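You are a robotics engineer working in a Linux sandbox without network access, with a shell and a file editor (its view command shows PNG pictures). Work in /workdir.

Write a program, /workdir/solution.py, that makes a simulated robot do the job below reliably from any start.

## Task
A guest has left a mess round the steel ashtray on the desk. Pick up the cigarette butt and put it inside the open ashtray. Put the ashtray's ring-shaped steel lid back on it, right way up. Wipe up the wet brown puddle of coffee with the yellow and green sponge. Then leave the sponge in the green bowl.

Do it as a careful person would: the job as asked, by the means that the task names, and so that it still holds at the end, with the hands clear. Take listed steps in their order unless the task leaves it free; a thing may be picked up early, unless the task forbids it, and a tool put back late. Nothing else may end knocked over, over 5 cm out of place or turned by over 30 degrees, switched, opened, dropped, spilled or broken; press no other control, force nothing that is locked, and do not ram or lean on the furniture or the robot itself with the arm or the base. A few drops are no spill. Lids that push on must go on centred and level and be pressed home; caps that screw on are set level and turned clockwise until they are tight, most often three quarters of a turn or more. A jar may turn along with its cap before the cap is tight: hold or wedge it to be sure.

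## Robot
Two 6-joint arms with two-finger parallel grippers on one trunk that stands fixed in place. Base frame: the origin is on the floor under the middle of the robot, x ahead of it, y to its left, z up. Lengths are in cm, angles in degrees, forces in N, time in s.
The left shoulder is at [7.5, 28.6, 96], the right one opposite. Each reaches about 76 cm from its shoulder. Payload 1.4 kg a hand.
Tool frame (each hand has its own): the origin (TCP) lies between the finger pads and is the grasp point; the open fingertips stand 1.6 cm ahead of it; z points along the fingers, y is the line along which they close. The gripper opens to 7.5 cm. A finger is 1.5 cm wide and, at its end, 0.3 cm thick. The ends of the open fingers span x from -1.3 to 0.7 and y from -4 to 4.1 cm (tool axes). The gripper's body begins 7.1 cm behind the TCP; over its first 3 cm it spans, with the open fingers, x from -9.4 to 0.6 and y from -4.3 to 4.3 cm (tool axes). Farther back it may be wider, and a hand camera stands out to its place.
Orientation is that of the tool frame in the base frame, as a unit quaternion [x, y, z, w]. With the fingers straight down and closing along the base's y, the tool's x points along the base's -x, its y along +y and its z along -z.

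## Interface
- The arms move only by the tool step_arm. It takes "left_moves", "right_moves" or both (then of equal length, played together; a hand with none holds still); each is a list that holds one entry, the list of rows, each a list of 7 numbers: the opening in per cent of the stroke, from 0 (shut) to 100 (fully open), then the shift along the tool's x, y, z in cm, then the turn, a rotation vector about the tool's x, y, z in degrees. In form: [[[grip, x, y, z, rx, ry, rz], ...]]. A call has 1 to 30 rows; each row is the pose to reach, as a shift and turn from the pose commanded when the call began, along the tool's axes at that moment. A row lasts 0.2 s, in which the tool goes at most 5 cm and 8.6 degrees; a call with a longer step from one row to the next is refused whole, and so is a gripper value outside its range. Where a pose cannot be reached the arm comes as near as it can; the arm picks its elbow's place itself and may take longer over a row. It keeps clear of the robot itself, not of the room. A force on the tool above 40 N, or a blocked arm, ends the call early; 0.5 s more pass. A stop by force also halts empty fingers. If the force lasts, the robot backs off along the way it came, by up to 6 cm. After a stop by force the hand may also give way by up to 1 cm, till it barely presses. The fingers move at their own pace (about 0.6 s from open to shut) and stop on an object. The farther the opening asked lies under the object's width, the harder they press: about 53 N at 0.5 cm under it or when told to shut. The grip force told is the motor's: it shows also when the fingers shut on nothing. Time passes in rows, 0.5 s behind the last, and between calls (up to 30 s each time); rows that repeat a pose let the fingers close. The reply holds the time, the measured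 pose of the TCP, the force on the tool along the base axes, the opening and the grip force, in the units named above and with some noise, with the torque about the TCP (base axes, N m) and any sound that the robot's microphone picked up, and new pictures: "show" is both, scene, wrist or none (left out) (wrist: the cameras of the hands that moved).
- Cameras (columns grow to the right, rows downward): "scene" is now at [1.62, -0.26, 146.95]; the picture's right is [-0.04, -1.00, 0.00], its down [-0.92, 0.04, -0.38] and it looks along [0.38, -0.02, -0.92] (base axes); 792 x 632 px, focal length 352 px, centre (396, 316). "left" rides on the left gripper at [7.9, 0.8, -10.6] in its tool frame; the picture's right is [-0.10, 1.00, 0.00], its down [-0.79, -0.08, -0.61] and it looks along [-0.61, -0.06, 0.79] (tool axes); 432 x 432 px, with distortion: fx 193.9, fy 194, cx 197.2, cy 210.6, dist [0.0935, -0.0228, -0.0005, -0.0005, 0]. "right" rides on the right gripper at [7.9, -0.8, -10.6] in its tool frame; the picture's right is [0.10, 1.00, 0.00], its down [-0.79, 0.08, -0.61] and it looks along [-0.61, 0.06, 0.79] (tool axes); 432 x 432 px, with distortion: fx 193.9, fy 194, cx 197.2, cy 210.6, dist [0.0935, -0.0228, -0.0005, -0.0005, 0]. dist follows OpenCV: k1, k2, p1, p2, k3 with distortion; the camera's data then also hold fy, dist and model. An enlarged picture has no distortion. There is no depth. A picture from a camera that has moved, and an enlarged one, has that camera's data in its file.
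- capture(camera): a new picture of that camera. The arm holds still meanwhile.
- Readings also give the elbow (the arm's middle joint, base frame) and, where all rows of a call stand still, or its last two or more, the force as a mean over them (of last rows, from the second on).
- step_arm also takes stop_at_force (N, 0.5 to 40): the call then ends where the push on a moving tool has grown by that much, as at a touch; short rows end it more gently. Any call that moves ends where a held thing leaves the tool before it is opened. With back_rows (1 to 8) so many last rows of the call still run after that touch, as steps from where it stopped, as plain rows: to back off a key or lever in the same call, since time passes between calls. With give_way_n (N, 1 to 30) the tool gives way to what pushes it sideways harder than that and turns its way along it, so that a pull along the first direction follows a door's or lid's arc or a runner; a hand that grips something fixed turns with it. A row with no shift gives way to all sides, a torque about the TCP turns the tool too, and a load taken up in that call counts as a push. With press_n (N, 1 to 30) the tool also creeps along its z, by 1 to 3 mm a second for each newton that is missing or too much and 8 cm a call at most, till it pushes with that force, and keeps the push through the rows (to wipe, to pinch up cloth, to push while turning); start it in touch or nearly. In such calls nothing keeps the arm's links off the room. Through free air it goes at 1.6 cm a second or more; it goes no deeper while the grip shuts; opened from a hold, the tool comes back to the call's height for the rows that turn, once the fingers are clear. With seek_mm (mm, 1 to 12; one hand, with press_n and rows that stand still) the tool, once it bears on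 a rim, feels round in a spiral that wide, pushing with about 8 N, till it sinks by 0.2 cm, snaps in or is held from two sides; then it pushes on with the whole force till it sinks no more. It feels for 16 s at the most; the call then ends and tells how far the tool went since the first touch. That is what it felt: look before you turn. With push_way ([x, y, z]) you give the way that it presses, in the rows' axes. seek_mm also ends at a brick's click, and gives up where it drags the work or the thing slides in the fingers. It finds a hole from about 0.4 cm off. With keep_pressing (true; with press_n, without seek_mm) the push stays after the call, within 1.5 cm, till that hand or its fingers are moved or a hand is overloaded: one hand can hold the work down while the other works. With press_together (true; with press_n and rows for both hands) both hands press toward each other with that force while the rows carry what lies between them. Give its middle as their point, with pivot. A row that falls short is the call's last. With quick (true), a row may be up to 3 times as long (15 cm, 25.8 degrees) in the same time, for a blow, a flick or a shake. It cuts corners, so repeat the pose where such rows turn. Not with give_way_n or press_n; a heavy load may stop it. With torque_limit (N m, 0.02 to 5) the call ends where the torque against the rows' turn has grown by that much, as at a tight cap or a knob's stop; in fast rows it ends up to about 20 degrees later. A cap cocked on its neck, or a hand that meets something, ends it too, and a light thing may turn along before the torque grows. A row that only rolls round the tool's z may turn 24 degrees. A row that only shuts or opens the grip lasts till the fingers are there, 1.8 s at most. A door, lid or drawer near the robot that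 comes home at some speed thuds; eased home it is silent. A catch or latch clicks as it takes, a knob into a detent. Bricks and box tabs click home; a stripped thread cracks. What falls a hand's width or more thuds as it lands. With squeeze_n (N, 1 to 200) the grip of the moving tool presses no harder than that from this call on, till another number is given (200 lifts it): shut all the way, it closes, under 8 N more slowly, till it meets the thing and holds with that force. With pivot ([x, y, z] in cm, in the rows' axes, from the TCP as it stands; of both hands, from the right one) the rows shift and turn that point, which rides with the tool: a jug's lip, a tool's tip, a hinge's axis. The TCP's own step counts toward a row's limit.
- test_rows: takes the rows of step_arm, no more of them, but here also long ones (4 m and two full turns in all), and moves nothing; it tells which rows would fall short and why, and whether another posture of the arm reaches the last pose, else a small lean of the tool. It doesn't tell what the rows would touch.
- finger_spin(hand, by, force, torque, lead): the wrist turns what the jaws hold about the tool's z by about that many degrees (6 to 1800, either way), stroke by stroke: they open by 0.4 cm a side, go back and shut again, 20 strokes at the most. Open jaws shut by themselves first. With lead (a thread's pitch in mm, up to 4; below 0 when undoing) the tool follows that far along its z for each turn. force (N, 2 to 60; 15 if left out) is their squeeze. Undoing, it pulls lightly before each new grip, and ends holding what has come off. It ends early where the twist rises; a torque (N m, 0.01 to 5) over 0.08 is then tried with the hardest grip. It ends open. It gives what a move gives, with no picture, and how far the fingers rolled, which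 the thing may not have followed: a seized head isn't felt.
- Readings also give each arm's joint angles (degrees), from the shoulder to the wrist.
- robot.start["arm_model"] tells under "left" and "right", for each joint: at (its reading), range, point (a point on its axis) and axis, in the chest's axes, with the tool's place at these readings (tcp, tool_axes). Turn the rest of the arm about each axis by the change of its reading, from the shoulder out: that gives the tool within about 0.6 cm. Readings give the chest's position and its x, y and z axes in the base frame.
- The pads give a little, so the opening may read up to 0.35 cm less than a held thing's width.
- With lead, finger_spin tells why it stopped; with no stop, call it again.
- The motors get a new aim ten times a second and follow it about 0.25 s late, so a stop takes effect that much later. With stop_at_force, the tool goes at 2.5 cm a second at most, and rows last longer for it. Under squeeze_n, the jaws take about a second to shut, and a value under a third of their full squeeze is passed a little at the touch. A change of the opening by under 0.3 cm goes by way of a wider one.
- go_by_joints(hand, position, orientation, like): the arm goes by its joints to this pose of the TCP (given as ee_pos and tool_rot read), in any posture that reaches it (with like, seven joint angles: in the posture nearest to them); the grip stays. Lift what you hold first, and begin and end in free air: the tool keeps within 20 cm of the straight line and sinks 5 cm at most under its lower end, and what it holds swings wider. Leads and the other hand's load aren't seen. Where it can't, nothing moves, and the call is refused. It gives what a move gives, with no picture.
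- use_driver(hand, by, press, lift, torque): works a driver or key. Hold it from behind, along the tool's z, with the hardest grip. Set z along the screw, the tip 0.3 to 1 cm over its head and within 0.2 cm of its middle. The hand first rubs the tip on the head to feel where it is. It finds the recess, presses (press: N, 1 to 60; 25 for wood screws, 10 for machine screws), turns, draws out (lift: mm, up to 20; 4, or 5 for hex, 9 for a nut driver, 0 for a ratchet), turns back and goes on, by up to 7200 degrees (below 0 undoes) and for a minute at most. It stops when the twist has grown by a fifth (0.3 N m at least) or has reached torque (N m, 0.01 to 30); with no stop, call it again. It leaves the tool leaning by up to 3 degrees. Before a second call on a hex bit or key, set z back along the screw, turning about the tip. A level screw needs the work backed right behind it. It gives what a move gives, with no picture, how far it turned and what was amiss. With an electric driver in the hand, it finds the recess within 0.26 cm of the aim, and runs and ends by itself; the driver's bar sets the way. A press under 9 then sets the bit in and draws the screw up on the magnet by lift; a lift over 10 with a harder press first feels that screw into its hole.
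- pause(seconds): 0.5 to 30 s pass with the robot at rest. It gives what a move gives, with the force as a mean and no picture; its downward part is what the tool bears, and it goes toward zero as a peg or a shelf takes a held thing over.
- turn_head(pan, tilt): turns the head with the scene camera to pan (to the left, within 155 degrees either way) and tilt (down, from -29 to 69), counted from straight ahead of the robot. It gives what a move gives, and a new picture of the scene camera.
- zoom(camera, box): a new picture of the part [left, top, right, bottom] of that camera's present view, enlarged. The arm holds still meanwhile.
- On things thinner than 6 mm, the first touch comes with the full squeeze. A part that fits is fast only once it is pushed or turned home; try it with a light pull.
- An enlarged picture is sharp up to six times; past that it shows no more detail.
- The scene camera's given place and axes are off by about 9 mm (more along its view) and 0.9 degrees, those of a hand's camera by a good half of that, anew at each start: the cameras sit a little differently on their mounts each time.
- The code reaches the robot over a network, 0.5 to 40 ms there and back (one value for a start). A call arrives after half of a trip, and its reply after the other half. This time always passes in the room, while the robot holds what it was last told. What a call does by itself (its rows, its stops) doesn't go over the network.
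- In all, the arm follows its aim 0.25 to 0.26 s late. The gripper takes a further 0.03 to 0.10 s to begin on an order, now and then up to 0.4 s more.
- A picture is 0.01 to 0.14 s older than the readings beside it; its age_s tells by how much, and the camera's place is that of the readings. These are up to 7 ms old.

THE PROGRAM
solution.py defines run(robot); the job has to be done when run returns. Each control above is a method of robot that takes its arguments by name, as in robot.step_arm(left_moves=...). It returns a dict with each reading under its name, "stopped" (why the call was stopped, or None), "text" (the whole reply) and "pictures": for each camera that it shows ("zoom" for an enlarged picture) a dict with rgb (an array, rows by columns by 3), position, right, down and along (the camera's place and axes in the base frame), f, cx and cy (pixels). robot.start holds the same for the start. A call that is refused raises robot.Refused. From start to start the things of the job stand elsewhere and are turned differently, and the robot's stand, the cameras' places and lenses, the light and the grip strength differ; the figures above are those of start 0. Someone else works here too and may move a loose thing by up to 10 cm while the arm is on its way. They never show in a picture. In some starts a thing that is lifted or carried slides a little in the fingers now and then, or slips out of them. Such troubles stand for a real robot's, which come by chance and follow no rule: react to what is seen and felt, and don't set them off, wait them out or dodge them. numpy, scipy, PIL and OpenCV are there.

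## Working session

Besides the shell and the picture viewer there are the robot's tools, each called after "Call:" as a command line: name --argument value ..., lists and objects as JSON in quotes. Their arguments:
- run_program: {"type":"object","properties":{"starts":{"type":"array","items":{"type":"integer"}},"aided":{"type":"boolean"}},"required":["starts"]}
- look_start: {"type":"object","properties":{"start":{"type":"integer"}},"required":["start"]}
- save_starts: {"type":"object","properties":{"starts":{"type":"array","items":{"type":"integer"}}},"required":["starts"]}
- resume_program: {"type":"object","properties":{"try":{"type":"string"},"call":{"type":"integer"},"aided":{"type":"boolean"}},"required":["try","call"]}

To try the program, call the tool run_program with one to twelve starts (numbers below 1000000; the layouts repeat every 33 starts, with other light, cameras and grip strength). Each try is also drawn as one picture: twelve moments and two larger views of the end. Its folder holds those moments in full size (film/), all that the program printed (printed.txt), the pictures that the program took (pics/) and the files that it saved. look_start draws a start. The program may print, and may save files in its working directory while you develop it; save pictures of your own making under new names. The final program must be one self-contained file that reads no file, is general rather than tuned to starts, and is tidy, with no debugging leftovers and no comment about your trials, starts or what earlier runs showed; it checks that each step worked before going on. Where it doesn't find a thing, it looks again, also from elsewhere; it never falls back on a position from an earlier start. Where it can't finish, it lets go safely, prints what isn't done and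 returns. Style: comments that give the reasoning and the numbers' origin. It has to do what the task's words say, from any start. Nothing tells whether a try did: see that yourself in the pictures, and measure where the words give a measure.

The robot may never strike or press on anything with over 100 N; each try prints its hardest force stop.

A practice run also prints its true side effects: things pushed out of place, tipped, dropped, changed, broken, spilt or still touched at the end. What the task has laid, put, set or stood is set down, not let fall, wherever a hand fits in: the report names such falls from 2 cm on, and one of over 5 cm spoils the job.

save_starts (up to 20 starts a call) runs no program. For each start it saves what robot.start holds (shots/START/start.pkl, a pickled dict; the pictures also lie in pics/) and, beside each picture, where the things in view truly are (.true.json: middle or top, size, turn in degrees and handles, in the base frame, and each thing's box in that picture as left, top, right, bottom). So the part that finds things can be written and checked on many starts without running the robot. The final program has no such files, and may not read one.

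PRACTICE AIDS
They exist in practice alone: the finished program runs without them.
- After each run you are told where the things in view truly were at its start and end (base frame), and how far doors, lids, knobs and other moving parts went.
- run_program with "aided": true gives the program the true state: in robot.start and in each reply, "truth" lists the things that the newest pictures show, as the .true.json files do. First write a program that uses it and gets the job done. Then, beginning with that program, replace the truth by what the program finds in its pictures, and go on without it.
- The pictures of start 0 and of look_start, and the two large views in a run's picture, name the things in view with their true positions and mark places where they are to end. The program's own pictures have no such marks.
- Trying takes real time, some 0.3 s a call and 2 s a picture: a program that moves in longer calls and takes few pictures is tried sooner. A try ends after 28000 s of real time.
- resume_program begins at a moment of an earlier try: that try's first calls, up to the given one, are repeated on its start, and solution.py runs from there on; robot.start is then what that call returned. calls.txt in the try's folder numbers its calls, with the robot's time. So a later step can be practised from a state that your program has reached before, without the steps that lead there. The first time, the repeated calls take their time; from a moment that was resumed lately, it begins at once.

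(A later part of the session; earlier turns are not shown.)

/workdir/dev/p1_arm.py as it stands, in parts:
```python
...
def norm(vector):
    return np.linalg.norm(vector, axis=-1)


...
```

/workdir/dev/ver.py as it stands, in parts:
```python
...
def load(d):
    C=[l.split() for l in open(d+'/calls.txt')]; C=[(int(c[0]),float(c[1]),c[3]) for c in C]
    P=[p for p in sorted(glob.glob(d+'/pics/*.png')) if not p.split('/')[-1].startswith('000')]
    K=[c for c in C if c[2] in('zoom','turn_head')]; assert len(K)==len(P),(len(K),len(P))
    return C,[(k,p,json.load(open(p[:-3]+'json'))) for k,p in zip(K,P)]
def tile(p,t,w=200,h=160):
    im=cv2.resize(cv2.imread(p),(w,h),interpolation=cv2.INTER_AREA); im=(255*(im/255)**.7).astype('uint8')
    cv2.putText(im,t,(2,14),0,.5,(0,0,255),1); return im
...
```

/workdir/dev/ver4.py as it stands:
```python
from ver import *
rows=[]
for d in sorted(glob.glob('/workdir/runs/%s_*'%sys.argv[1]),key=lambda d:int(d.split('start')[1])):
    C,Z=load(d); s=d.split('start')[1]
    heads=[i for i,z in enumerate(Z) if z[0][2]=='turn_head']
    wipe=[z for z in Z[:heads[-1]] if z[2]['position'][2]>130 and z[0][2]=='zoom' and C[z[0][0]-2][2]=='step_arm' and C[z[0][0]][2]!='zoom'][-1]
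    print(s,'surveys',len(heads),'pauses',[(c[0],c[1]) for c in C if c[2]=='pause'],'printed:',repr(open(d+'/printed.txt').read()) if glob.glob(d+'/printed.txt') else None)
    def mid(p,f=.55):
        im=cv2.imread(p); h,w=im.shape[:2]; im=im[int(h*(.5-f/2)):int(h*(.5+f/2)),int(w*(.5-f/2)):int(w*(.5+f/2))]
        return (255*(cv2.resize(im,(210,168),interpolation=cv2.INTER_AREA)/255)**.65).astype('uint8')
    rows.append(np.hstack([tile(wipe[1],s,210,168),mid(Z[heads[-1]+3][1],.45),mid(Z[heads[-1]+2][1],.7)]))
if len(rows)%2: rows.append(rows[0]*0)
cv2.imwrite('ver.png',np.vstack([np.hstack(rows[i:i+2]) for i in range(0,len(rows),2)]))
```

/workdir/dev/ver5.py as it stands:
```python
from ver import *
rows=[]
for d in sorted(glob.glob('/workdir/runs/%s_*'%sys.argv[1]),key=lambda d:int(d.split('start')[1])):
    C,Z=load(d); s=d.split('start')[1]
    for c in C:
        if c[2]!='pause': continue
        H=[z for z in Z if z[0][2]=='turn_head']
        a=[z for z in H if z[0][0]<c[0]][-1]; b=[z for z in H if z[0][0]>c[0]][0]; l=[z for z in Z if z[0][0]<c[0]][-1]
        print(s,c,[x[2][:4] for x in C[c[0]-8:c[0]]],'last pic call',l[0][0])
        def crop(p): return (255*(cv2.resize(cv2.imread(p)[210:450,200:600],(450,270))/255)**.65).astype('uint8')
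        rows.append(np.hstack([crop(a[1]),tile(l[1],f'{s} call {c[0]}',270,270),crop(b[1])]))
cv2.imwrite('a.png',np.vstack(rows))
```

View /workdir/dev/a.png

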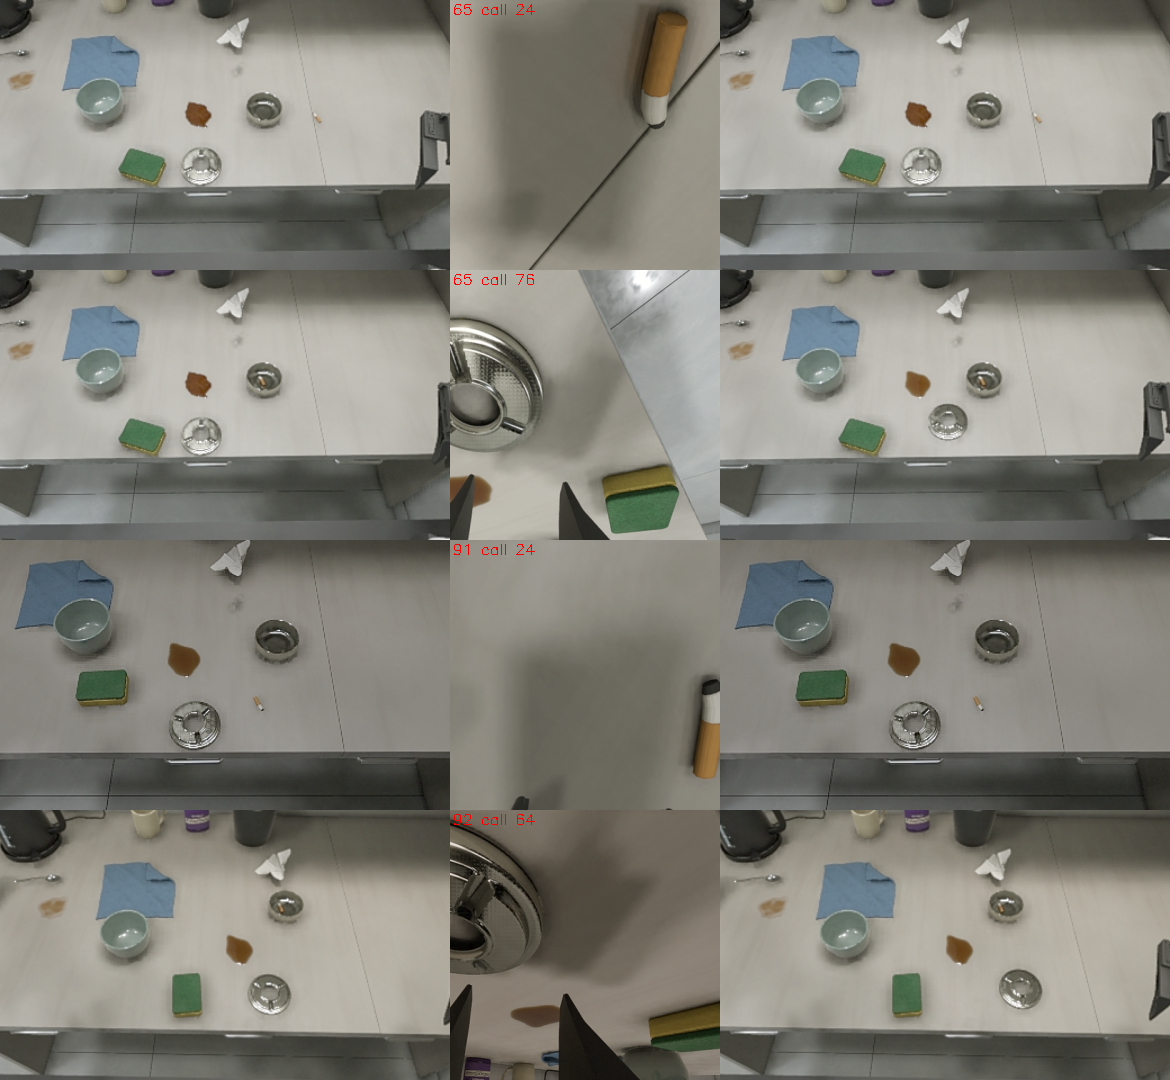

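Call:
run_program --starts '[198,199,200,201,202,203,204,205,206,207,208,209]'

```text
start 198: the program ran to its end; ended at 284 s after 205 calls; force stops 0; side effects: none; picture: runs/039_start198/film.png
truly, at the start (base frame, cm): cigarette butt middle [47.0, -25.9, 75.4], turned 108.0 degrees; corner ashtray middle [53.6, -15.8, 76.7], turned 149.0 degrees; corner ashtray lid middle [37.9, -5.3, 75.7], turned 171.0 degrees; sponge middle [37.5, 20.9, 76.6]; slop bowl middle [53.7, 19.2, 78.5], turned 179.0 degrees; flask cap middle [3.7, -55.7, 92.6], turned 180.0 degrees; yellow flask middle [3.7, -55.7, 82.8], turned 180.0 degrees; lid middle [-2.4, -65.9, 84.0], turned -130.0 degrees; crumpled tissue middle [1.4, -63.4, 73.9], its own corners [[-0.3, -59.6, 76.3], [3.9, -59.4, 73.8], [4.9, -65.7, 75.7], [1.1, -66.8, 77.2]], 55% lying open; talc bottle middle [-2.4, -65.9, 78.3], turned -130.0 degrees; middle desk drawer middle [48.0, 3.5, 63.8], slid to 0.0 (shut 0.0, open 29.0); black case lid middle [-3.8, -70.9, 80.8], turned to -0.0 degrees (shut 0.0, open 120.0); right desk drawer middle [48.4, -36.2, 64.1], slid to 0.0 (shut 0.0, open 29.0)
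truly, at the end (base frame, cm): cigarette butt middle [52.7, -15.6, 75.8], turned -166.0 degrees; corner ashtray middle [53.6, -15.8, 76.7], turned 150.0 degrees; corner ashtray lid middle [53.7, -15.7, 78.3], turned 150.0 degrees; sponge middle [53.7, 19.3, 80.3]; slop bowl middle [53.7, 19.2, 78.5], turned 179.0 degrees; yellow flask middle [3.7, -55.7, 82.8], turned 180.0 degrees; crumpled tissue middle [1.4, -63.4, 73.9], its own corners [[-0.3, -59.6, 76.3], [3.9, -59.4, 73.8], [4.9, -65.7, 75.7], [1.1, -66.8, 77.2]], 55% lying open; right desk drawer middle [48.4, -36.2, 64.1], slid to 0.0 (shut 0.0, open 29.0); talc bottle middle [-2.4, -65.9, 78.3], turned -130.0 degrees
truly, parts that move: middle desk drawer slides from 0 (shut) to 290 (open) mm: 0 at the start, 0 to 0 on the way, 0 at the end; black case lid turns from 0 (shut) to 120 (open) degrees: -0 at the start, -0 to -0 on the way, -0 at the end; right desk drawer slides from 0 (shut) to 290 (open) mm: 0 at the start, 0 to 0 on the way, 0 at the end; socket switch turns from -7 (shut) to 7 (open) degrees: -7 at the start, -7 to -7 on the way, -7 at the end; left desk drawer slides from 0 (shut) to 290 (open) mm: 0 at the start, 0 to 0 on the way, 0 at the end; kettle switch turns from 0 (shut) to 14 (open) degrees: 0 at the start, 0 to 0 on the way, 0 at the end; surface cleaner bottle trigger turns from 0 (shut) to 20 (open) degrees: -0 at the start, -0 to -0 on the way, -0 at the end

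start 199: the program ran to its end; ended at 269 s after 184 calls; force stops 0; side effects: none; picture: runs/039_start199/film.png
truly, at the start (base frame, cm): cigarette butt middle [35.5, -19.9, 75.4], turned -174.0 degrees; corner ashtray middle [48.1, -20.4, 76.7], turned 90.0 degrees; corner ashtray lid middle [35.0, -6.3, 75.7], turned -25.0 degrees; sponge middle [33.8, 12.6, 76.6]; slop bowl middle [60.9, 18.7, 78.7], turned -25.0 degrees; middle desk drawer middle [48.0, -1.5, 63.8], slid to 0.0 (shut 0.0, open 29.0)
truly, at the end (base frame, cm): cigarette butt middle [47.4, -20.6, 75.8], turned -171.0 degrees; corner ashtray middle [48.0, -20.4, 76.7], turned 90.0 degrees; corner ashtray lid middle [48.1, -20.4, 78.3], turned -54.0 degrees; sponge middle [60.9, 18.5, 80.5]; slop bowl middle [60.9, 18.7, 78.7], turned -26.0 degrees; yellow flask middle [3.7, -60.7, 82.8], turned 180.0 degrees; right desk drawer middle [48.4, -41.2, 64.1], slid to 0.0 (shut 0.0, open 29.0)
truly, parts that move: middle desk drawer slides from 0 (shut) to 290 (open) mm: 0 at the start, 0 to 0 on the way, 0 at the end; right desk drawer slides from 0 (shut) to 290 (open) mm: 0 at the start, 0 to 0 on the way, 0 at the end; left desk drawer slides from 0 (shut) to 290 (open) mm: 0 at the start, 0 to 0 on the way, 0 at the end; kettle switch turns from 0 (shut) to 14 (open) degrees: 0 at the start, 0 to 0 on the way, 0 at the end; surface cleaner bottle trigger turns from 0 (shut) to 20 (open) degrees: -0 at the start, -0 to -0 on the way, -0 at the end

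start 200: the program ran to its end; ended at 717 s after 550 calls; force stops 0; side effects: none; picture: runs/039_start200/film.png
truly, at the start (base frame, cm): cigarette butt middle [47.2, -13.3, 75.4], turned 76.0 degrees; corner ashtray middle [53.3, -23.8, 76.7], turned 17.0 degrees; corner ashtray lid middle [34.2, -6.2, 75.7], turned 143.0 degrees; sponge middle [33.1, 11.8, 76.6]; slop bowl middle [53.5, 18.0, 78.5], turned 111.0 degrees; middle desk drawer middle [48.0, -1.5, 63.8], slid to 0.0 (shut 0.0, open 29.0)
truly, at the end (base frame, cm): cigarette butt middle [54.9, -23.3, 75.8], turned -1.0 degrees; corner ashtray middle [54.0, -23.7, 76.7], turned 10.0 degrees; corner ashtray lid middle [52.4, -29.9, 77.7], turned 88.0 degrees; sponge middle [53.5, 18.0, 80.2]; slop bowl middle [53.5, 18.0, 78.5], turned 111.0 degrees; yellow flask middle [3.7, -60.7, 82.8], turned 180.0 degrees; right desk drawer middle [48.4, -41.2, 64.1], slid to 0.0 (shut 0.0, open 29.0)
truly, parts that move: middle desk drawer slides from 0 (shut) to 290 (open) mm: 0 at the start, 0 to 0 on the way, 0 at the end; right desk drawer slides from 0 (shut) to 290 (open) mm: 0 at the start, 0 to 0 on the way, 0 at the end; left desk drawer slides from 0 (shut) to 290 (open) mm: 0 at the start, 0 to 0 on the way, 0 at the end; kettle switch turns from 0 (shut) to 14 (open) degrees: 0 at the start, 0 to 0 on the way, 0 at the end; surface cleaner bottle trigger turns from 0 (shut) to 20 (open) degrees: -0 at the start, -0 to -0 on the way, -0 at the end
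Not done: the lid is not on the ashtray

start 201: the program ran to its end; ended at 366 s after 252 calls; force stops 0; side effects: none; picture: runs/039_start201/film.png
truly, at the start (base frame, cm): cigarette butt middle [49.0, -21.8, 75.4], turned -25.0 degrees; corner ashtray middle [66.5, -21.1, 76.7], turned 169.0 degrees; corner ashtray lid middle [41.5, -13.0, 75.7], turned -178.0 degrees; sponge middle [39.2, 14.7, 76.6]; slop bowl middle [51.6, 14.2, 78.5], turned -90.0 degrees; middle desk drawer middle [53.0, -11.5, 63.8], slid to 0.0 (shut 0.0, open 29.0)
truly, at the end (base frame, cm): cigarette butt middle [67.0, -20.4, 75.8], turned 8.0 degrees; corner ashtray middle [66.4, -21.0, 76.7], turned 170.0 degrees; corner ashtray lid middle [66.3, -21.1, 78.3], turned 152.0 degrees; sponge middle [51.6, 14.2, 81.1]; slop bowl middle [51.6, 14.2, 78.5], turned -90.0 degrees
truly, parts that move: middle desk drawer slides from 0 (shut) to 290 (open) mm: 0 at the start, 0 to 0 on the way, 0 at the end; right desk drawer slides from 0 (shut) to 290 (open) mm: 0 at the start, 0 to 0 on the way, 0 at the end; left desk drawer slides from 0 (shut) to 290 (open) mm: 0 at the start, 0 to 0 on the way, 0 at the end

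start 202: the program ran to its end; ended at 269 s after 189 calls; force stops 0; side effects: none; picture: runs/039_start202/film.png
truly, at the start (base frame, cm): cigarette butt middle [50.3, -5.5, 75.4], turned 47.0 degrees; corner ashtray middle [59.8, -0.3, 76.7], turned -29.0 degrees; corner ashtray lid middle [37.2, 8.3, 75.7], turned 172.0 degrees; sponge middle [40.2, 34.1, 76.6]; slop bowl middle [58.2, 24.5, 78.5], turned -27.0 degrees; right desk drawer middle [48.4, -31.2, 64.1], slid to 0.0 (shut 0.0, open 29.0); middle desk drawer middle [48.0, 8.5, 63.8], slid to 0.0 (shut 0.0, open 29.0)
truly, at the end (base frame, cm): cigarette butt middle [60.2, 0.4, 75.8], turned 26.0 degrees; corner ashtray middle [59.8, -0.3, 76.7], turned -29.0 degrees; corner ashtray lid middle [59.9, -0.1, 78.3], turned 153.0 degrees; sponge middle [58.2, 24.4, 80.3]; slop bowl middle [58.2, 24.5, 78.5], turned -27.0 degrees; yellow flask middle [3.7, -50.7, 82.8], turned 180.0 degrees; crumpled tissue middle [1.4, -58.4, 73.9], its own corners [[-0.3, -54.6, 76.3], [3.9, -54.4, 73.8], [4.9, -60.7, 75.7], [1.1, -61.8, 77.2]], 55% lying open; talc bottle middle [-2.4, -60.9, 78.3], turned -130.0 degrees; right desk drawer middle [48.4, -31.2, 64.1], slid to 0.0 (shut 0.0, open 29.0)
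truly, parts that move: right desk drawer slides from 0 (shut) to 290 (open) mm: 0 at the start, 0 to 0 on the way, 0 at the end; middle desk drawer slides from 0 (shut) to 290 (open) mm: 0 at the start, 0 to 0 on the way, 0 at the end; black case lid turns from 0 (shut) to 120 (open) degrees: -0 at the start, -0 to -0 on the way, -0 at the end; socket switch turns from -7 (shut) to 7 (open) degrees: -7 at the start, -7 to -7 on the way, -7 at the end; left desk drawer slides from 0 (shut) to 290 (open) mm: 0 at the start, 0 to 0 on the way, 0 at the end; kettle switch turns from 0 (shut) to 14 (open) degrees: 0 at the start, 0 to 0 on the way, 0 at the end; surface cleaner bottle trigger turns from 0 (shut) to 20 (open) degrees: -0 at the start, -0 to -0 on the way, -0 at the end

start 203: the program ran to its end; ended at 285 s after 191 calls; force stops 0; side effects: none; picture: runs/039_start203/film.png
truly, at the start (base frame, cm): cigarette butt middle [49.9, -18.4, 75.4], turned 62.0 degrees; corner ashtray middle [59.8, -12.3, 76.7], turned -96.0 degrees; corner ashtray lid middle [41.3, -4.0, 75.7], turned -169.0 degrees; sponge middle [40.2, 24.0, 76.6]; slop bowl middle [69.8, 13.4, 78.5], turned 156.0 degrees; flask cap middle [8.7, -60.7, 92.6], turned -180.0 degrees; yellow flask middle [8.7, -60.7, 82.8], turned -180.0 degrees; lid middle [2.6, -70.9, 84.0], turned -130.0 degrees; crumpled tissue middle [6.4, -68.4, 73.9], its own corners [[4.7, -64.6, 76.3], [8.9, -64.4, 73.8], [9.9, -70.7, 75.7], [6.1, -71.8, 77.2]], 55% lying open; talc bottle middle [2.6, -70.9, 78.3], turned -130.0 degrees; black case lid middle [1.2, -75.9, 80.8], turned to -0.0 degrees (shut 0.0, open 120.0)
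truly, at the end (base frame, cm): cigarette butt middle [59.9, -11.8, 75.8], turned 17.0 degrees; corner ashtray middle [59.8, -12.3, 76.7], turned -96.0 degrees; corner ashtray lid middle [59.9, -12.2, 78.3], turned 173.0 degrees; sponge middle [69.9, 13.5, 81.5]; slop bowl middle [69.8, 13.4, 78.5], turned 157.0 degrees; yellow flask middle [8.7, -60.7, 82.8], turned -180.0 degrees
truly, parts that move: black case lid turns from 0 (shut) to 120 (open) degrees: -0 at the start, -0 to -0 on the way, -0 at the end; right desk drawer slides from 0 (shut) to 290 (open) mm: 0 at the start, 0 to 0 on the way, 0 at the end; middle desk drawer slides from 0 (shut) to 290 (open) mm: 0 at the start, 0 to 0 on the way, 0 at the end; left desk drawer slides from 0 (shut) to 290 (open) mm: 0 at the start, 0 to 0 on the way, 0 at the end; kettle switch turns from 0 (shut) to 14 (open) degrees: 0 at the start, 0 to 0 on the way, 0 at the end; surface cleaner bottle trigger turns from 0 (shut) to 20 (open) degrees: -0 at the start, -0 to -0 on the way, -0 at the end

start 204: the program ran to its end; ended at 281 s after 190 calls; force stops 0; side effects: none; picture: runs/039_start204/film.png
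truly, at the start (base frame, cm): cigarette butt middle [42.1, -31.1, 75.4], turned -57.0 degrees; corner ashtray middle [52.1, -19.7, 76.7], turned -25.0 degrees; corner ashtray lid middle [35.2, -5.5, 75.7], turned -54.0 degrees; sponge middle [35.9, 8.7, 76.6]; slop bowl middle [43.2, 30.9, 78.5], turned 161.0 degrees; middle desk drawer middle [48.0, 3.5, 63.8], slid to 0.0 (shut 0.0, open 29.0)
truly, at the end (base frame, cm): cigarette butt middle [53.2, -19.8, 75.8], turned 10.0 degrees; corner ashtray middle [52.1, -19.7, 76.7], turned -25.0 degrees; corner ashtray lid middle [52.0, -19.8, 78.3], turned -82.0 degrees; sponge middle [43.2, 31.0, 80.2]; slop bowl middle [43.2, 30.9, 78.5], turned 161.0 degrees; yellow flask middle [3.7, -55.7, 82.8], turned 180.0 degrees; lid middle [-2.4, -65.9, 84.0], turned -130.0 degrees; crumpled tissue middle [1.4, -63.4, 73.9], its own corners [[-0.3, -59.6, 76.3], [3.9, -59.4, 73.8], [4.9, -65.7, 75.7], [1.1, -66.8, 77.2]], 55% lying open; right desk drawer middle [48.4, -36.2, 64.1], slid to 0.0 (shut 0.0, open 29.0); talc bottle middle [-2.4, -65.9, 78.3], turned -130.0 degrees
truly, parts that move: middle desk drawer slides from 0 (shut) to 290 (open) mm: 0 at the start, 0 to 0 on the way, 0 at the end; right desk drawer slides from 0 (shut) to 290 (open) mm: 0 at the start, 0 to 0 on the way, 0 at the end; socket switch turns from -7 (shut) to 7 (open) degrees: -7 at the start, -7 to -7 on the way, -7 at the end; left desk drawer slides from 0 (shut) to 290 (open) mm: 0 at the start, 0 to 0 on the way, 0 at the end; kettle switch turns from 0 (shut) to 14 (open) degrees: 0 at the start, 0 to 0 on the way, 0 at the end

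start 205: the program ran to its end; ended at 281 s after 199 calls; force stops 0; side effects: none; picture: runs/039_start205/film.png
truly, at the start (base frame, cm): cigarette butt middle [36.6, -20.9, 75.4], turned 44.0 degrees; corner ashtray middle [57.9, -12.2, 76.7], turned -115.0 degrees; corner ashtray lid middle [41.5, -1.7, 75.7], turned 101.0 degrees; sponge middle [39.5, 29.0, 76.6]; slop bowl middle [67.5, 31.5, 78.9], turned -106.0 degrees; yellow flask middle [8.7, -50.7, 82.8], turned 180.0 degrees
truly, at the end (base frame, cm): cigarette butt middle [58.3, -12.3, 75.8], turned 14.0 degrees; corner ashtray middle [57.8, -12.3, 76.7], turned -114.0 degrees; corner ashtray lid middle [57.8, -12.3, 78.3], turned 83.0 degrees; sponge middle [67.5, 31.5, 81.2]; slop bowl middle [67.6, 31.5, 78.9], turned -106.0 degrees; flask cap middle [8.7, -50.7, 92.6], turned 180.0 degrees; yellow flask middle [8.7, -50.7, 82.8], turned 180.0 degrees; black flip-top case middle [1.2, -65.9, 75.7], turned 180.0 degrees
truly, parts that move: right desk drawer slides from 0 (shut) to 290 (open) mm: 0 at the start, 0 to 0 on the way, 0 at the end; socket switch turns from -7 (shut) to 7 (open) degrees: -7 at the start, -7 to -7 on the way, -7 at the end; middle desk drawer slides from 0 (shut) to 290 (open) mm: 0 at the start, 0 to 0 on the way, 0 at the end; left desk drawer slides from 0 (shut) to 290 (open) mm: 0 at the start, 0 to 0 on the way, 0 at the end; surface cleaner bottle trigger turns from 0 (shut) to 20 (open) degrees: -0 at the start, -0 to -0 on the way, -0 at the end

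start 206: the program ran to its end; ended at 296 s after 204 calls; force stops 0; side effects: none; picture: runs/039_start206/film.png
truly, at the start (base frame, cm): cigarette butt middle [46.8, -26.3, 75.4], turned 38.0 degrees; corner ashtray middle [57.6, -17.1, 76.7], turned 93.0 degrees; corner ashtray lid middle [40.9, -10.0, 75.7], turned 173.0 degrees; sponge middle [39.9, 16.8, 76.6]; slop bowl middle [57.5, 24.0, 78.5], turned -123.0 degrees; yellow flask middle [8.7, -60.7, 82.8], turned 180.0 degrees
truly, at the end (base frame, cm): cigarette butt middle [58.0, -16.9, 75.8], turned 13.0 degrees; corner ashtray middle [57.7, -17.2, 76.7], turned 92.0 degrees; corner ashtray lid middle [57.8, -17.3, 78.3], turned 159.0 degrees; sponge middle [57.5, 24.0, 80.6]; slop bowl middle [57.5, 24.0, 78.5], turned -123.0 degrees; yellow flask middle [8.7, -60.7, 82.8], turned 180.0 degrees
truly, parts that move: right desk drawer slides from 0 (shut) to 290 (open) mm: 0 at the start, 0 to 0 on the way, 0 at the end; middle desk drawer slides from 0 (shut) to 290 (open) mm: 0 at the start, 0 to 0 on the way, 0 at the end; left desk drawer slides from 0 (shut) to 290 (open) mm: 0 at the start, 0 to 0 on the way, 0 at the end; kettle switch turns from 0 (shut) to 14 (open) degrees: 0 at the start, 0 to 0 on the way, 0 at the end

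start 207: the program ran to its end; ended at 462 s after 306 calls; force stops 0; side effects: none; picture: runs/039_start207/film.png
truly, at the start (base frame, cm): cigarette butt middle [40.6, -28.0, 75.4], turned -125.0 degrees; corner ashtray middle [62.8, -12.3, 76.7], turned 91.0 degrees; corner ashtray lid middle [44.2, 4.9, 75.7], turned -32.0 degrees; sponge middle [41.8, 26.8, 76.6]; slop bowl middle [67.7, 28.3, 78.7], turned 100.0 degrees; yellow flask middle [13.7, -55.7, 82.8], turned 180.0 degrees; lid middle [7.6, -65.9, 84.0], turned -130.0 degrees; crumpled tissue middle [11.4, -63.4, 73.9], its own corners [[9.7, -59.6, 76.3], [13.9, -59.4, 73.8], [14.9, -65.7, 75.7], [11.1, -66.8, 77.2]], 55% lying open; talc bottle middle [7.6, -65.9, 78.3], turned -130.0 degrees; black case lid middle [6.2, -70.9, 80.8], turned to -0.0 degrees (shut 0.0, open 120.0); black flip-top case middle [6.2, -70.9, 75.7], turned 180.0 degrees
truly, at the end (base frame, cm): cigarette butt middle [62.9, -12.3, 75.8], turned -164.0 degrees; corner ashtray middle [62.9, -11.9, 76.7], turned 91.0 degrees; corner ashtray lid middle [62.9, -11.8, 78.3], turned -143.0 degrees; sponge middle [67.6, 28.5, 81.1]; slop bowl middle [67.7, 28.3, 78.7], turned 100.0 degrees; flask cap middle [13.7, -55.7, 92.6], turned 180.0 degrees; yellow flask middle [13.7, -55.7, 82.8], turned 180.0 degrees
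truly, parts that move: black case lid turns from 0 (shut) to 120 (open) degrees: -0 at the start, -0 to -0 on the way, -0 at the end; right desk drawer slides from 0 (shut) to 290 (open) mm: 0 at the start, 0 to 0 on the way, 0 at the end; middle desk drawer slides from 0 (shut) to 290 (open) mm: 0 at the start, 0 to 0 on the way, 0 at the end; socket switch turns from -7 (shut) to 7 (open) degrees: -7 at the start, -7 to -7 on the way, -7 at the end; left desk drawer slides from 0 (shut) to 290 (open) mm: 0 at the start, 0 to 0 on the way, 0 at the end; surface cleaner bottle trigger turns from 0 (shut) to 20 (open) degrees: -0 at the start, -0 to -0 on the way, -0 at the end

start 208: the program ran to its end; ended at 278 s after 191 calls; force stops 0; side effects: none; picture: runs/039_start208/film.png
truly, at the start (base frame, cm): cigarette butt middle [53.4, -20.6, 75.4], turned -20.0 degrees; corner ashtray middle [55.3, -11.7, 76.7], turned -32.0 degrees; corner ashtray lid middle [33.5, 1.1, 75.7], turned 101.0 degrees; sponge middle [49.9, 17.4, 76.6]; slop bowl middle [65.9, 21.8, 78.7], turned -114.0 degrees; middle desk drawer middle [48.0, 3.5, 63.8], slid to 0.0 (shut 0.0, open 29.0); right desk drawer middle [48.4, -36.2, 64.1], slid to 0.0 (shut 0.0, open 29.0)
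truly, at the end (base frame, cm): corner ashtray middle [55.2, -11.8, 76.7], turned -32.0 degrees; corner ashtray lid middle [55.2, -11.8, 78.3], turned 74.0 degrees; sponge middle [66.1, 21.7, 81.0]; slop bowl middle [66.0, 21.8, 78.7], turned -115.0 degrees; yellow flask middle [3.7, -55.7, 82.8], turned 180.0 degrees; right desk drawer middle [48.4, -36.2, 64.1], slid to 0.0 (shut 0.0, open 29.0); talc bottle middle [-2.4, -65.9, 78.3], turned -130.0 degrees
truly, parts that move: middle desk drawer slides from 0 (shut) to 290 (open) mm: 0 at the start, 0 to 0 on the way, 0 at the end; right desk drawer slides from 0 (shut) to 290 (open) mm: 0 at the start, 0 to 0 on the way, 0 at the end; socket switch turns from -7 (shut) to 7 (open) degrees: -7 at the start, -7 to -7 on the way, -7 at the end; left desk drawer slides from 0 (shut) to 290 (open) mm: 0 at the start, 0 to 0 on the way, 0 at the end; kettle switch turns from 0 (shut) to 14 (open) degrees: 0 at the start, 0 to 0 on the way, 0 at the end; surface cleaner bottle trigger turns from 0 (shut) to 20 (open) degrees: -0 at the start, -0 to -0 on the way, -0 at the end

start 209: the program ran to its end; ended at 283 s after 191 calls; force stops 0; side effects: none; picture: runs/039_start209/film.png
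truly, at the start (base frame, cm): cigarette butt middle [40.8, -18.2, 75.4], turned -110.0 degrees; corner ashtray middle [52.9, -11.6, 76.7], turned -120.0 degrees; corner ashtray lid middle [39.6, 11.2, 75.7], turned -117.0 degrees; sponge middle [42.1, 32.7, 76.6]; slop bowl middle [67.3, 28.5, 78.7], turned 158.0 degrees; flask cap middle [8.7, -50.7, 92.6], turned -180.0 degrees; yellow flask middle [8.7, -50.7, 82.8], turned -180.0 degrees; lid middle [2.6, -60.9, 84.0], turned -130.0 degrees; crumpled tissue middle [6.4, -58.4, 73.9], its own corners [[4.7, -54.6, 76.3], [8.9, -54.4, 73.8], [9.9, -60.7, 75.7], [6.1, -61.8, 77.2]], 55% lying open; talc bottle middle [2.6, -60.9, 78.3], turned -130.0 degrees; black case lid middle [1.2, -65.9, 80.8], turned to -0.0 degrees (shut 0.0, open 120.0); black flip-top case middle [1.2, -65.9, 75.7], turned -180.0 degrees
truly, at the end (base frame, cm): cigarette butt middle [51.8, -11.7, 75.8], turned -163.0 degrees; corner ashtray middle [52.7, -11.6, 76.7], turned -120.0 degrees; corner ashtray lid middle [52.6, -11.5, 78.3], turned -148.0 degrees; sponge middle [67.2, 28.5, 81.0]; slop bowl middle [67.3, 28.6, 78.7], turned 159.0 degrees; flask cap middle [8.7, -50.7, 92.6], turned -180.0 degrees; yellow flask middle [8.7, -50.7, 82.8], turned -180.0 degrees; talc bottle middle [2.6, -60.9, 78.3], turned -130.0 degrees; black case lid middle [1.2, -65.9, 80.8], turned to -0.0 degrees (shut 0.0, open 120.0); black flip-top case middle [1.2, -65.9, 75.7], turned -180.0 degrees
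truly, parts that move: black case lid turns from 0 (shut) to 120 (open) degrees: -0 at the start, -0 to -0 on the way, -0 at the end; right desk drawer slides from 0 (shut) to 290 (open) mm: 0 at the start, 0 to 0 on the way, 0 at the end; socket switch turns from -7 (shut) to 7 (open) degrees: -7 at the start, -7 to -7 on the way, -7 at the end; middle desk drawer slides from 0 (shut) to 290 (open) mm: 0 at the start, 0 to 0 on the way, 0 at the end; left desk drawer slides from 0 (shut) to 290 (open) mm: 0 at the start, 0 to 0 on the way, 0 at the end; surface cleaner bottle trigger turns from 0 (shut) to 20 (open) degrees: -0 at the start, -0 to -0 on the way, -0 at the end
```

```bash
cd /workdir/dev; python3 ver4.py 039; sed -i "s/if c\[2\]!='pause': continue/if c[2]!='pause' or (len(sys.argv)>2 and s not in sys.argv[2:]): continue/; s/b=\[z for z in H if z\[0\]\[0\]>c\[0\]\]\[0\]/b=([z for z in H if z[0][0]>c[0]] or H[-1:])[0]/; s/np.vstack(rows))/np.vstack(rows[:5]))/" ver5.py; python3 ver5.py 039 200
```

```text
198 surveys 6 pauses [(24, 21.7)] printed: ''
199 surveys 5 pauses [] printed: ''
200 surveys 18 pauses [(134, 173.3), (161, 205.9), (195, 253.2), (222, 287.9), (249, 322.9), (275, 357.2), (302, 392.0), (328, 423.6), (354, 454.5), (379, 484.8), (405, 516.1), (430, 547.0)] printed: 'Not done: the lid is not on the ashtray\n'
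201 surveys 7 pauses [(67, 79.2), (136, 171.8)] printed: ''
202 surveys 5 pauses [] printed: ''
203 surveys 5 pauses [] printed: ''
204 surveys 5 pauses [] printed: ''
205 surveys 5 pauses [] printed: ''
206 surveys 6 pauses [(63, 73.9)] printed: ''
207 surveys 10 pauses [(79, 100.2), (106, 143.1), (130, 180.9)] printed: ''
208 surveys 5 pauses [] printed: ''
209 surveys 5 pauses [] printed: ''
200 (134, 173.3, 'pause') ['turn', 'zoom', 'zoom', 'zoom', 'zoom', 'step', 'step', 'paus'] last pic call 131
200 (161, 205.9, 'pause') ['step', 'step', 'step', 'step', 'step', 'step', 'zoom', 'paus'] last pic call 160
200 (195, 253.2, 'pause') ['step', 'step', 'zoom', 'step', 'step', 'zoom', 'step', 'paus'] last pic call 193
200 (222, 287.9, 'pause') ['step', 'step', 'step', 'step', 'step', 'step', 'zoom', 'paus'] last pic call 221
200 (249, 322.9, 'pause') ['step', 'step', 'step', 'step', 'step', 'step', 'zoom', 'paus'] last pic call 248
200 (275, 357.2, 'pause') ['zoom', 'step', 'step', 'step', 'step', 'step', 'zoom', 'paus'] last pic call 274
200 (302, 392.0, 'pause') ['step', 'step', 'step', 'step', 'step', 'step', 'zoom', 'paus'] last pic call 301
200 (328, 423.6, 'pause') ['zoom', 'step', 'step', 'step', 'step', 'step', 'zoom', 'paus'] last pic call 327
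200 (354, 454.5, 'pause') ['zoom', 'step', 'step', 'step', 'step', 'step', 'zoom', 'paus'] last pic call 353
200 (379, 484.8, 'pause') ['step', 'zoom', 'step', 'step', 'step', 'step', 'zoom', 'paus'] last pic call 378
200 (405, 516.1, 'pause') ['zoom', 'step', 'step', 'step', 'step', 'step', 'zoom', 'paus'] last pic call 404
200 (430, 547.0, 'pause') ['step', 'zoom', 'step', 'step', 'step', 'step', 'zoom', 'paus'] last pic call 429
```

View /workdir/dev/a.png

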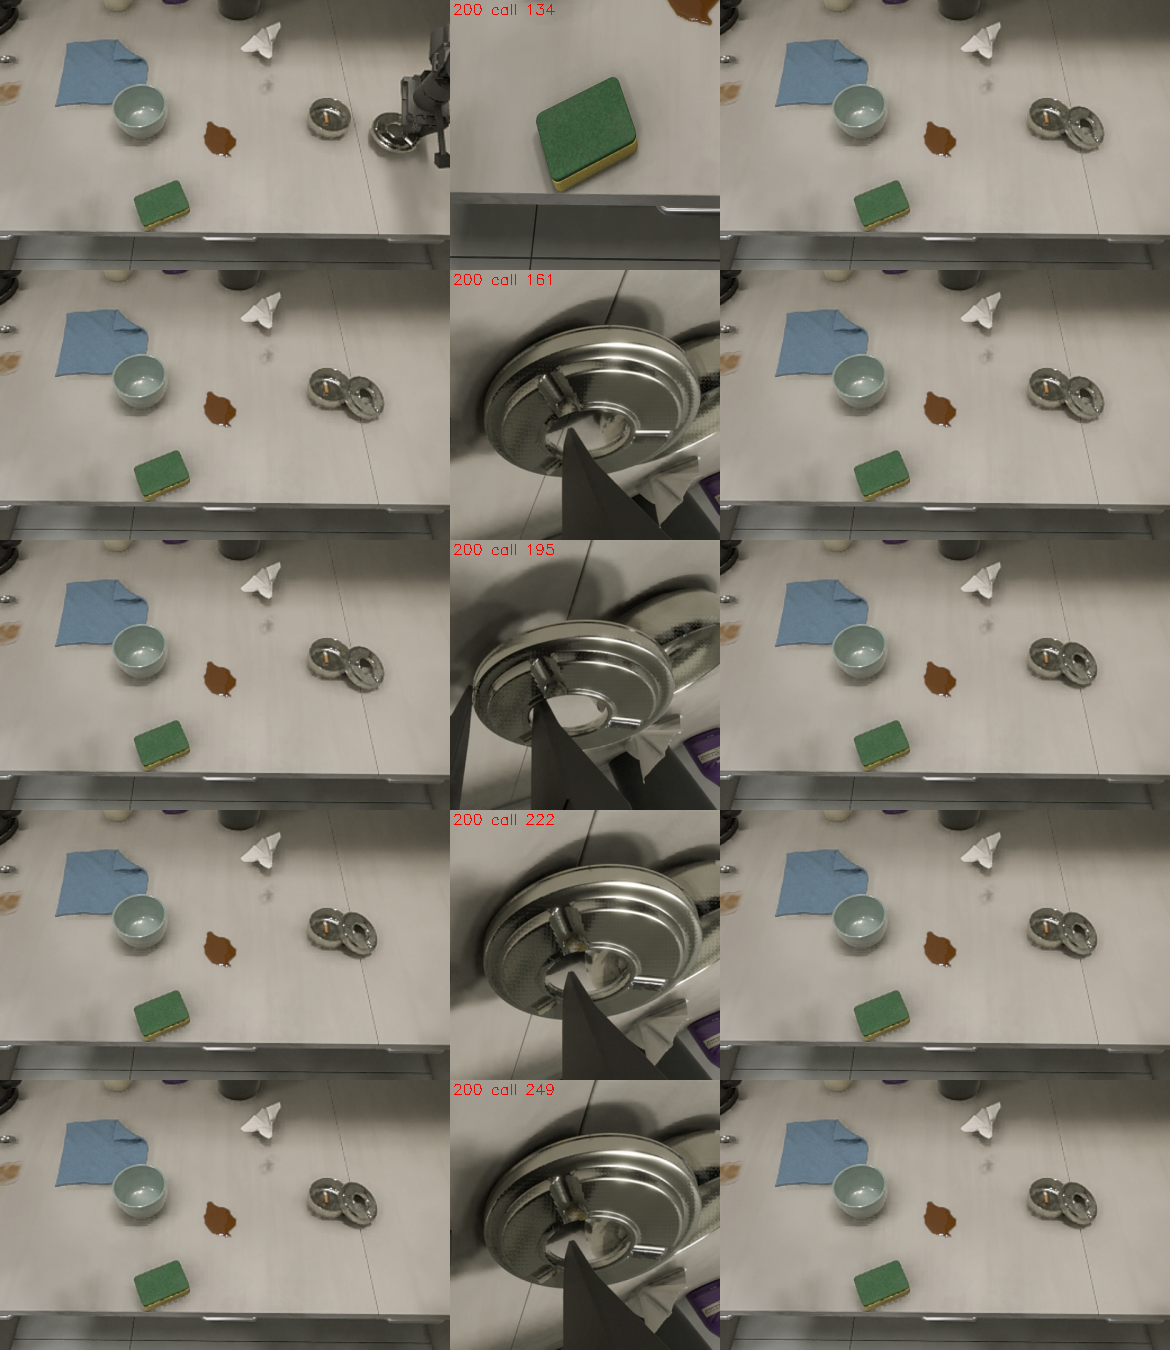

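```bash
cd /workdir/dev; cat > seq.py <<'EOF'
from ver import *
C,Z=load('/workdir/runs/'+sys.argv[1]); a,b=int(sys.argv[2]),int(sys.argv[3])
print(' '.join(f'{c[0]}{c[2][0]}' for c in C if a<=c[0]<=b))
T=[tile(z[1],str(z[0][0]),200,180) for z in Z if a<=z[0][0]<=b and z[0][2]=='zoom' and z[2]['f']>(700 if z[2]['position'][2]>130 else 0)]
while len(T)%7: T.append(T[0]*0)
cv2.imwrite(sys.argv[4] if len(sys.argv)>4 else 'a.png',np.vstack([np.hstack(T[i:i+7]) for i in range(0,len(T),7)]))
EOF
python3 seq.py 039_start200 66 127; head -c 600 ../runs/039_start200/calls.txt; ls ../runs/039_start200
```

```text
66z 67z 68z 69s 70z 71s 72z 73s 74s 75s 76s 77s 78s 79s 80z 81s 82s 83z 84s 85s 86z 87z 88s 89z 90z 91z 92s 93z 94z 95s 96s 97s 98s 99s 100s 101t 102z 103z 104z 105z 106z 107z 108z 109s 110z 111s 112z 113s 114s 115s 116s 117s 118s 119s 120z 121s 122s 123z 124s 125s 126s 127t
1 3.2 s step_arm
2 5.7 s step_arm
3 6.9 s turn_head
4 6.9 s zoom
5 7.5 s zoom
6 8.5 s zoom
7 9.2 s zoom
8 9.4 s zoom
9 9.7 s zoom
10 9.8 s zoom
11 10.3 s zoom
12 11.3 s zoom
13 11.9 s zoom
14 12.2 s zoom
15 12.5 s zoom
16 12.6 s zoom
17 15.9 s step_arm
18 17.0 s step_arm
19 17.1 s zoom
20 18.6 s step_arm
21 18.6 s zoom
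22 23.6 s step_arm
23 23.7 s zoom
24 25.6 s step_arm
25 25.6 s zoom
26 27.4 s step_arm
27 28.5 s step_arm
28 29.7 s step_arm
29 30.8 s step_arm
30 32.0 s step_arm
31 33.1 s step_arm
32 34.3 s step_arm
33 35.4 s step_arm
34 36.5 s step_arm
35 37.7 s step_arm
36 37.7 s zoom
37 39.calls.txt
film
film.png
pics
printed.txt
solution.py
```

View /workdir/dev/a.png

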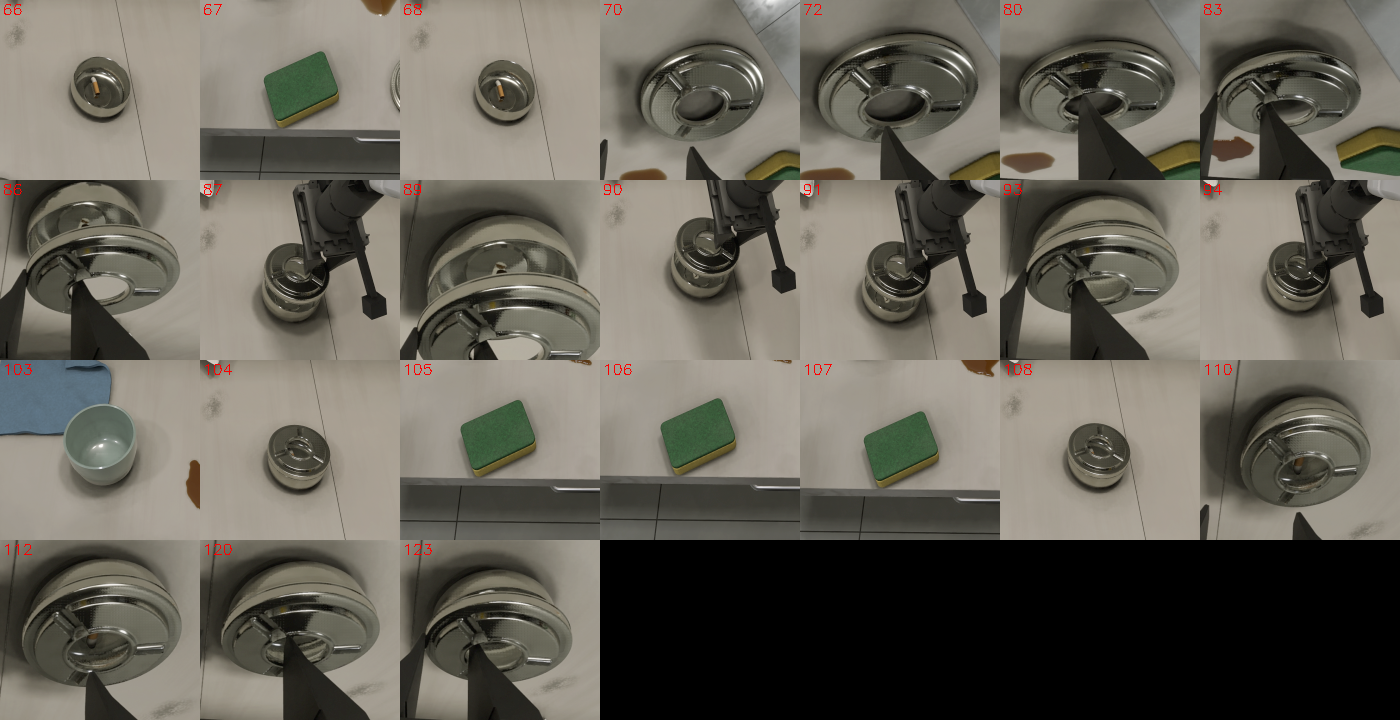

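```bash
cd /workdir/dev; cat > tilts.py <<'EOF'
import glob,pickle,numpy as np,os
np.set_printoptions(precision=2,suppress=True,linewidth=200)
R=[];Q=[]
for d in sorted(glob.glob('/workdir/runs/0[23]*')):
    if not os.path.exists(d+'/fits.pkl'): continue
    F=[f for f in pickle.load(open(d+'/fits.pkl','rb')) if f['origin'][2]>130 and f['truth'] and f['result'][2]>.6]
    n=lambda f:np.degrees(f['result'][1][:2,2])
    near=lambda f:np.linalg.norm(f['result'][0][:2]-f['truth']['centre'][:2])<4 and f['prior'][2]>=3
    A=[f for f in F if f['name']=='corner ashtray' and near(f)]
    L0=[f for f in F if f['name']=='corner ashtray lid' and near(f) and f['truth']['centre'][2]<75.8]
    L=[f for f in F if f['name']=='corner ashtray lid' and near(f) and 78.2<f['truth']['centre'][2]<79.3]
    if A and L and L0:
        for l in L:
            (R if l['truth']['centre'][2]<78.35 and l['truth']['tilt']<2 else Q).append(np.r_[n(A[0]),n(L0[0]),n(l),n(l)-n(A[0]),l['truth']['tilt'],l['truth']['centre'][2]])
R=np.array(R); print(len(R),'ash, lid0, seated, seated-ash\n',R.mean(0),'\n',R.std(0),'\n',abs(R).max(0)); print(np.sort(np.hypot(R[:,4],R[:,5]))[-8:],np.sort(np.hypot(R[:,6],R[:,7]))[-8:]); print(np.array(Q))
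EOF
python3 tilts.py; cat x_res.py; cat mk_res.py; cat x_fault.py
```

```text
272 ash, lid0, seated, seated-ash
 [ 0.1  -0.28  0.29 -0.39 -0.47 -0.18 -0.57  0.1   0.   78.3 ] 
 [0.89 0.65 0.83 0.62 0.72 0.73 0.78 0.69 0.   0.  ] 
 [ 2.22  1.83  9.19  2.09  2.07  2.35  3.18  1.49  0.   78.3 ]
[2.1  2.12 2.2  2.24 2.31 2.33 2.36 2.4 ] [2.83 2.99 3.04 3.09 3.12 3.24 3.28 3.37]
[[  1.28  -0.08   1.71  -0.34  -8.66  -6.88  -9.93  -6.8   11.    78.8 ]
 [  1.28  -0.08   1.71  -0.34  -8.75  -6.6  -10.03  -6.52  11.    78.8 ]
 [  1.28  -0.08   1.71  -0.34  -8.72  -6.96 -10.    -6.88  11.    78.8 ]
 [  1.28  -0.08   1.71  -0.34  -8.37  -6.97  -9.65  -6.89  11.    78.8 ]
 [  1.28  -0.08   1.71  -0.34  -8.65  -6.87  -9.92  -6.79  11.    78.8 ]
 [  1.28  -0.08   1.71  -0.34  -8.5   -6.95  -9.77  -6.87  11.    78.8 ]
 [  1.28  -0.08   1.71  -0.34  -6.94  -3.13  -8.21  -3.05   8.    78.8 ]
 [  1.28  -0.08   1.71  -0.34  -7.05  -3.44  -8.32  -3.36   8.    78.8 ]
 [  1.28  -0.08   1.71  -0.34  -8.98  -2.05 -10.25  -1.98  11.    78.8 ]
 [  1.28  -0.08   1.71  -0.34  -9.13  -2.44 -10.41  -2.36  11.    78.8 ]
 [  0.14  -1.3    0.38  -1.07   5.05  -3.67   4.9   -2.37   6.    78.8 ]
 [  0.14  -1.3    0.38  -1.07   5.13  -3.79   4.98  -2.49   6.    78.8 ]
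 [ -0.44  -1.09   0.04  -0.78  -6.83  -1.97  -6.39  -0.89 176.    78.9 ]
 [  0.5    1.1    0.58   1.51   2.06  -4.55   1.56  -5.65   7.    78.8 ]
 [  0.5    1.1    0.58   1.51   2.12  -4.6    1.62  -5.69   7.    78.8 ]
 [  0.22   0.49   0.29   0.19  -6.41   8.57  -6.64   8.08  11.    78.9 ]
 [  0.22   0.49   0.29   0.19  -6.63   9.    -6.86   8.52  11.    78.9 ]
 [  0.49  -0.5    0.47  -0.69   7.99   2.48   7.5    2.98   9.    78.9 ]
 [  0.49  -0.5    0.47  -0.69   8.43   2.65   7.95   3.15   9.    78.9 ]
 [  0.49  -0.5    0.47  -0.69   8.02   2.39   7.53   2.89   9.    78.9 ]
 [  0.49  -0.5    0.47  -0.69   8.49   2.53   8.     3.03   9.    78.9 ]]


def run(robot):
    import pickle
    s = pickle.load(open('/workdir/runs/026_start70/log.pkl','rb'))[0][2]
    for p in s['pictures'].values(): p['rgb']=cv2.imdecode(p.pop('png'),1)
    robot.start = s
    desk = Desk(robot)
    desk.head.advance = -0.27
    desk.things[ASHTRAY] = Thing(ASHTRAY, [57.7,7.75, 75])
    for h in desk.hands:
        h.parked = True; h.reading = robot.pause(seconds=0.5); h.command = h.read_pose()
        h.reading = robot.go_by_joints(hand=h.name, position=(h.position+[0,0,1]).tolist(), orientation=h.reading[h.name+'_tool_rot']); h.command=(h.command[0]+[0,0,1],h.command[1])
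    print(achieve(Wipe(desk), robot))
import sys
run,adv,ash,step=sys.argv[1:5]
open('x_res.py','w').write('''

def run(robot):
    import pickle
    s = pickle.load(open('/workdir/runs/%s/log.pkl','rb'))[0][2]
    for p in s['pictures'].values(): p['rgb']=cv2.imdecode(p.pop('png'),1)
    robot.start = s
    desk = Desk(robot)
    desk.head.advance = %s
    desk.things[ASHTRAY] = Thing(ASHTRAY, [%s, 75])
    for h in desk.hands:
        h.parked = True; h.reading = robot.pause(seconds=0.5); h.command = h.read_pose()
        h.reading = robot.go_by_joints(hand=h.name, position=(h.position+[0,0,1]).tolist(), orientation=h.reading[h.name+'_tool_rot']); h.command=(h.command[0]+[0,0,1],h.command[1])
    print(achieve(%s(desk), robot))
'''%(run,adv,ash,step))


_find, _travel, _wth = Desk.find, Hand.travel, ways_to_hold
_state = dict(blind=True, butt=1, relay=1, sponge=[1, 5], n=0)
def _f(camera, wide, shape, taken):
    if shape is BUTT and _state['blind']:
        if isinstance(camera, HeadCamera): return None
        r = _find(camera, wide, shape, taken)
        note('FAULT hand search', camera.name, r and r.foot)
        if r: _state['blind'] = False
        return r
    return _find(camera, wide, shape, taken)
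Desk.find = staticmethod(_f)
def _t(self, position, axes, things, pace=2.5):
    drop = False
    if self.load and self.load.shape is BUTT and _state['butt']:
        _state['butt'] = 0; drop = True
    if self.load and self.load.shape is SPONGE:
        _state['n'] += 1; drop = _state['n'] in _state['sponge']
    if drop:
        _travel(self, self.position + 0.45 * (position - self.position), axes, things, pace)
        note('FAULT drop', self.position)
        self.robot.step_arm(**{self.name + '_moves': [[[100 if self.load.shape is SPONGE else 30, 0, 0, 0, 0, 0, 0]] * 5]})
        self.play([], rest=8)
    _travel(self, position, axes, things, pace)
Hand.travel = _t
def ways_to_hold(hand, feet, things, pitches=(0,)):
    if hand.load.shape is LID and _state['relay']:
        _state['relay'] = 0; note('FAULT relay')
        return iter(())
    return _wth(hand, feet, things, pitches)
```

```bash
cd /workdir/dev; python3 seq.py 039_start207 66 215 b.png
```

```text
66z 67s 68s 69s 70s 71s 72s 73s 74z 75s 76s 77z 78s 79p 80s 81s 82s 83t 84z 85z 86z 87z 88z 89s 90z 91s 92z 93s 94s 95s 96s 97s 98s 99s 100s 101z 102s 103s 104z 105s 106p 107s 108s 109s 110t 111z 112z 113z 114z 115z 116s 117z 118s 119z 120s 121s 122s 123s 124s 125s 126s 127z 128s 129s 130p 131s 132s 133s 134t 135z 136z 137z 138z 139z 140s 141z 142s 143z 144s 145s 146s 147s 148s 149s 150s 151s 152z 153s 154s 155z 156s 157s 158z 159z 160s 161z 162z 163z 164s 165z 166z 167s 168s 169s 170s 171s 172s 173t 174z 175z 176z 177z 178z 179s 180z 181s 182z 183s 184s 185s 186s 187s 188s 189s 190s 191z 192s 193s 194z 195s 196s 197s 198t 199z 200z 201z 202z 203s 204s 205z 206z 207s 208z 209z 210z 211s 212z 213z 214s 215s
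```

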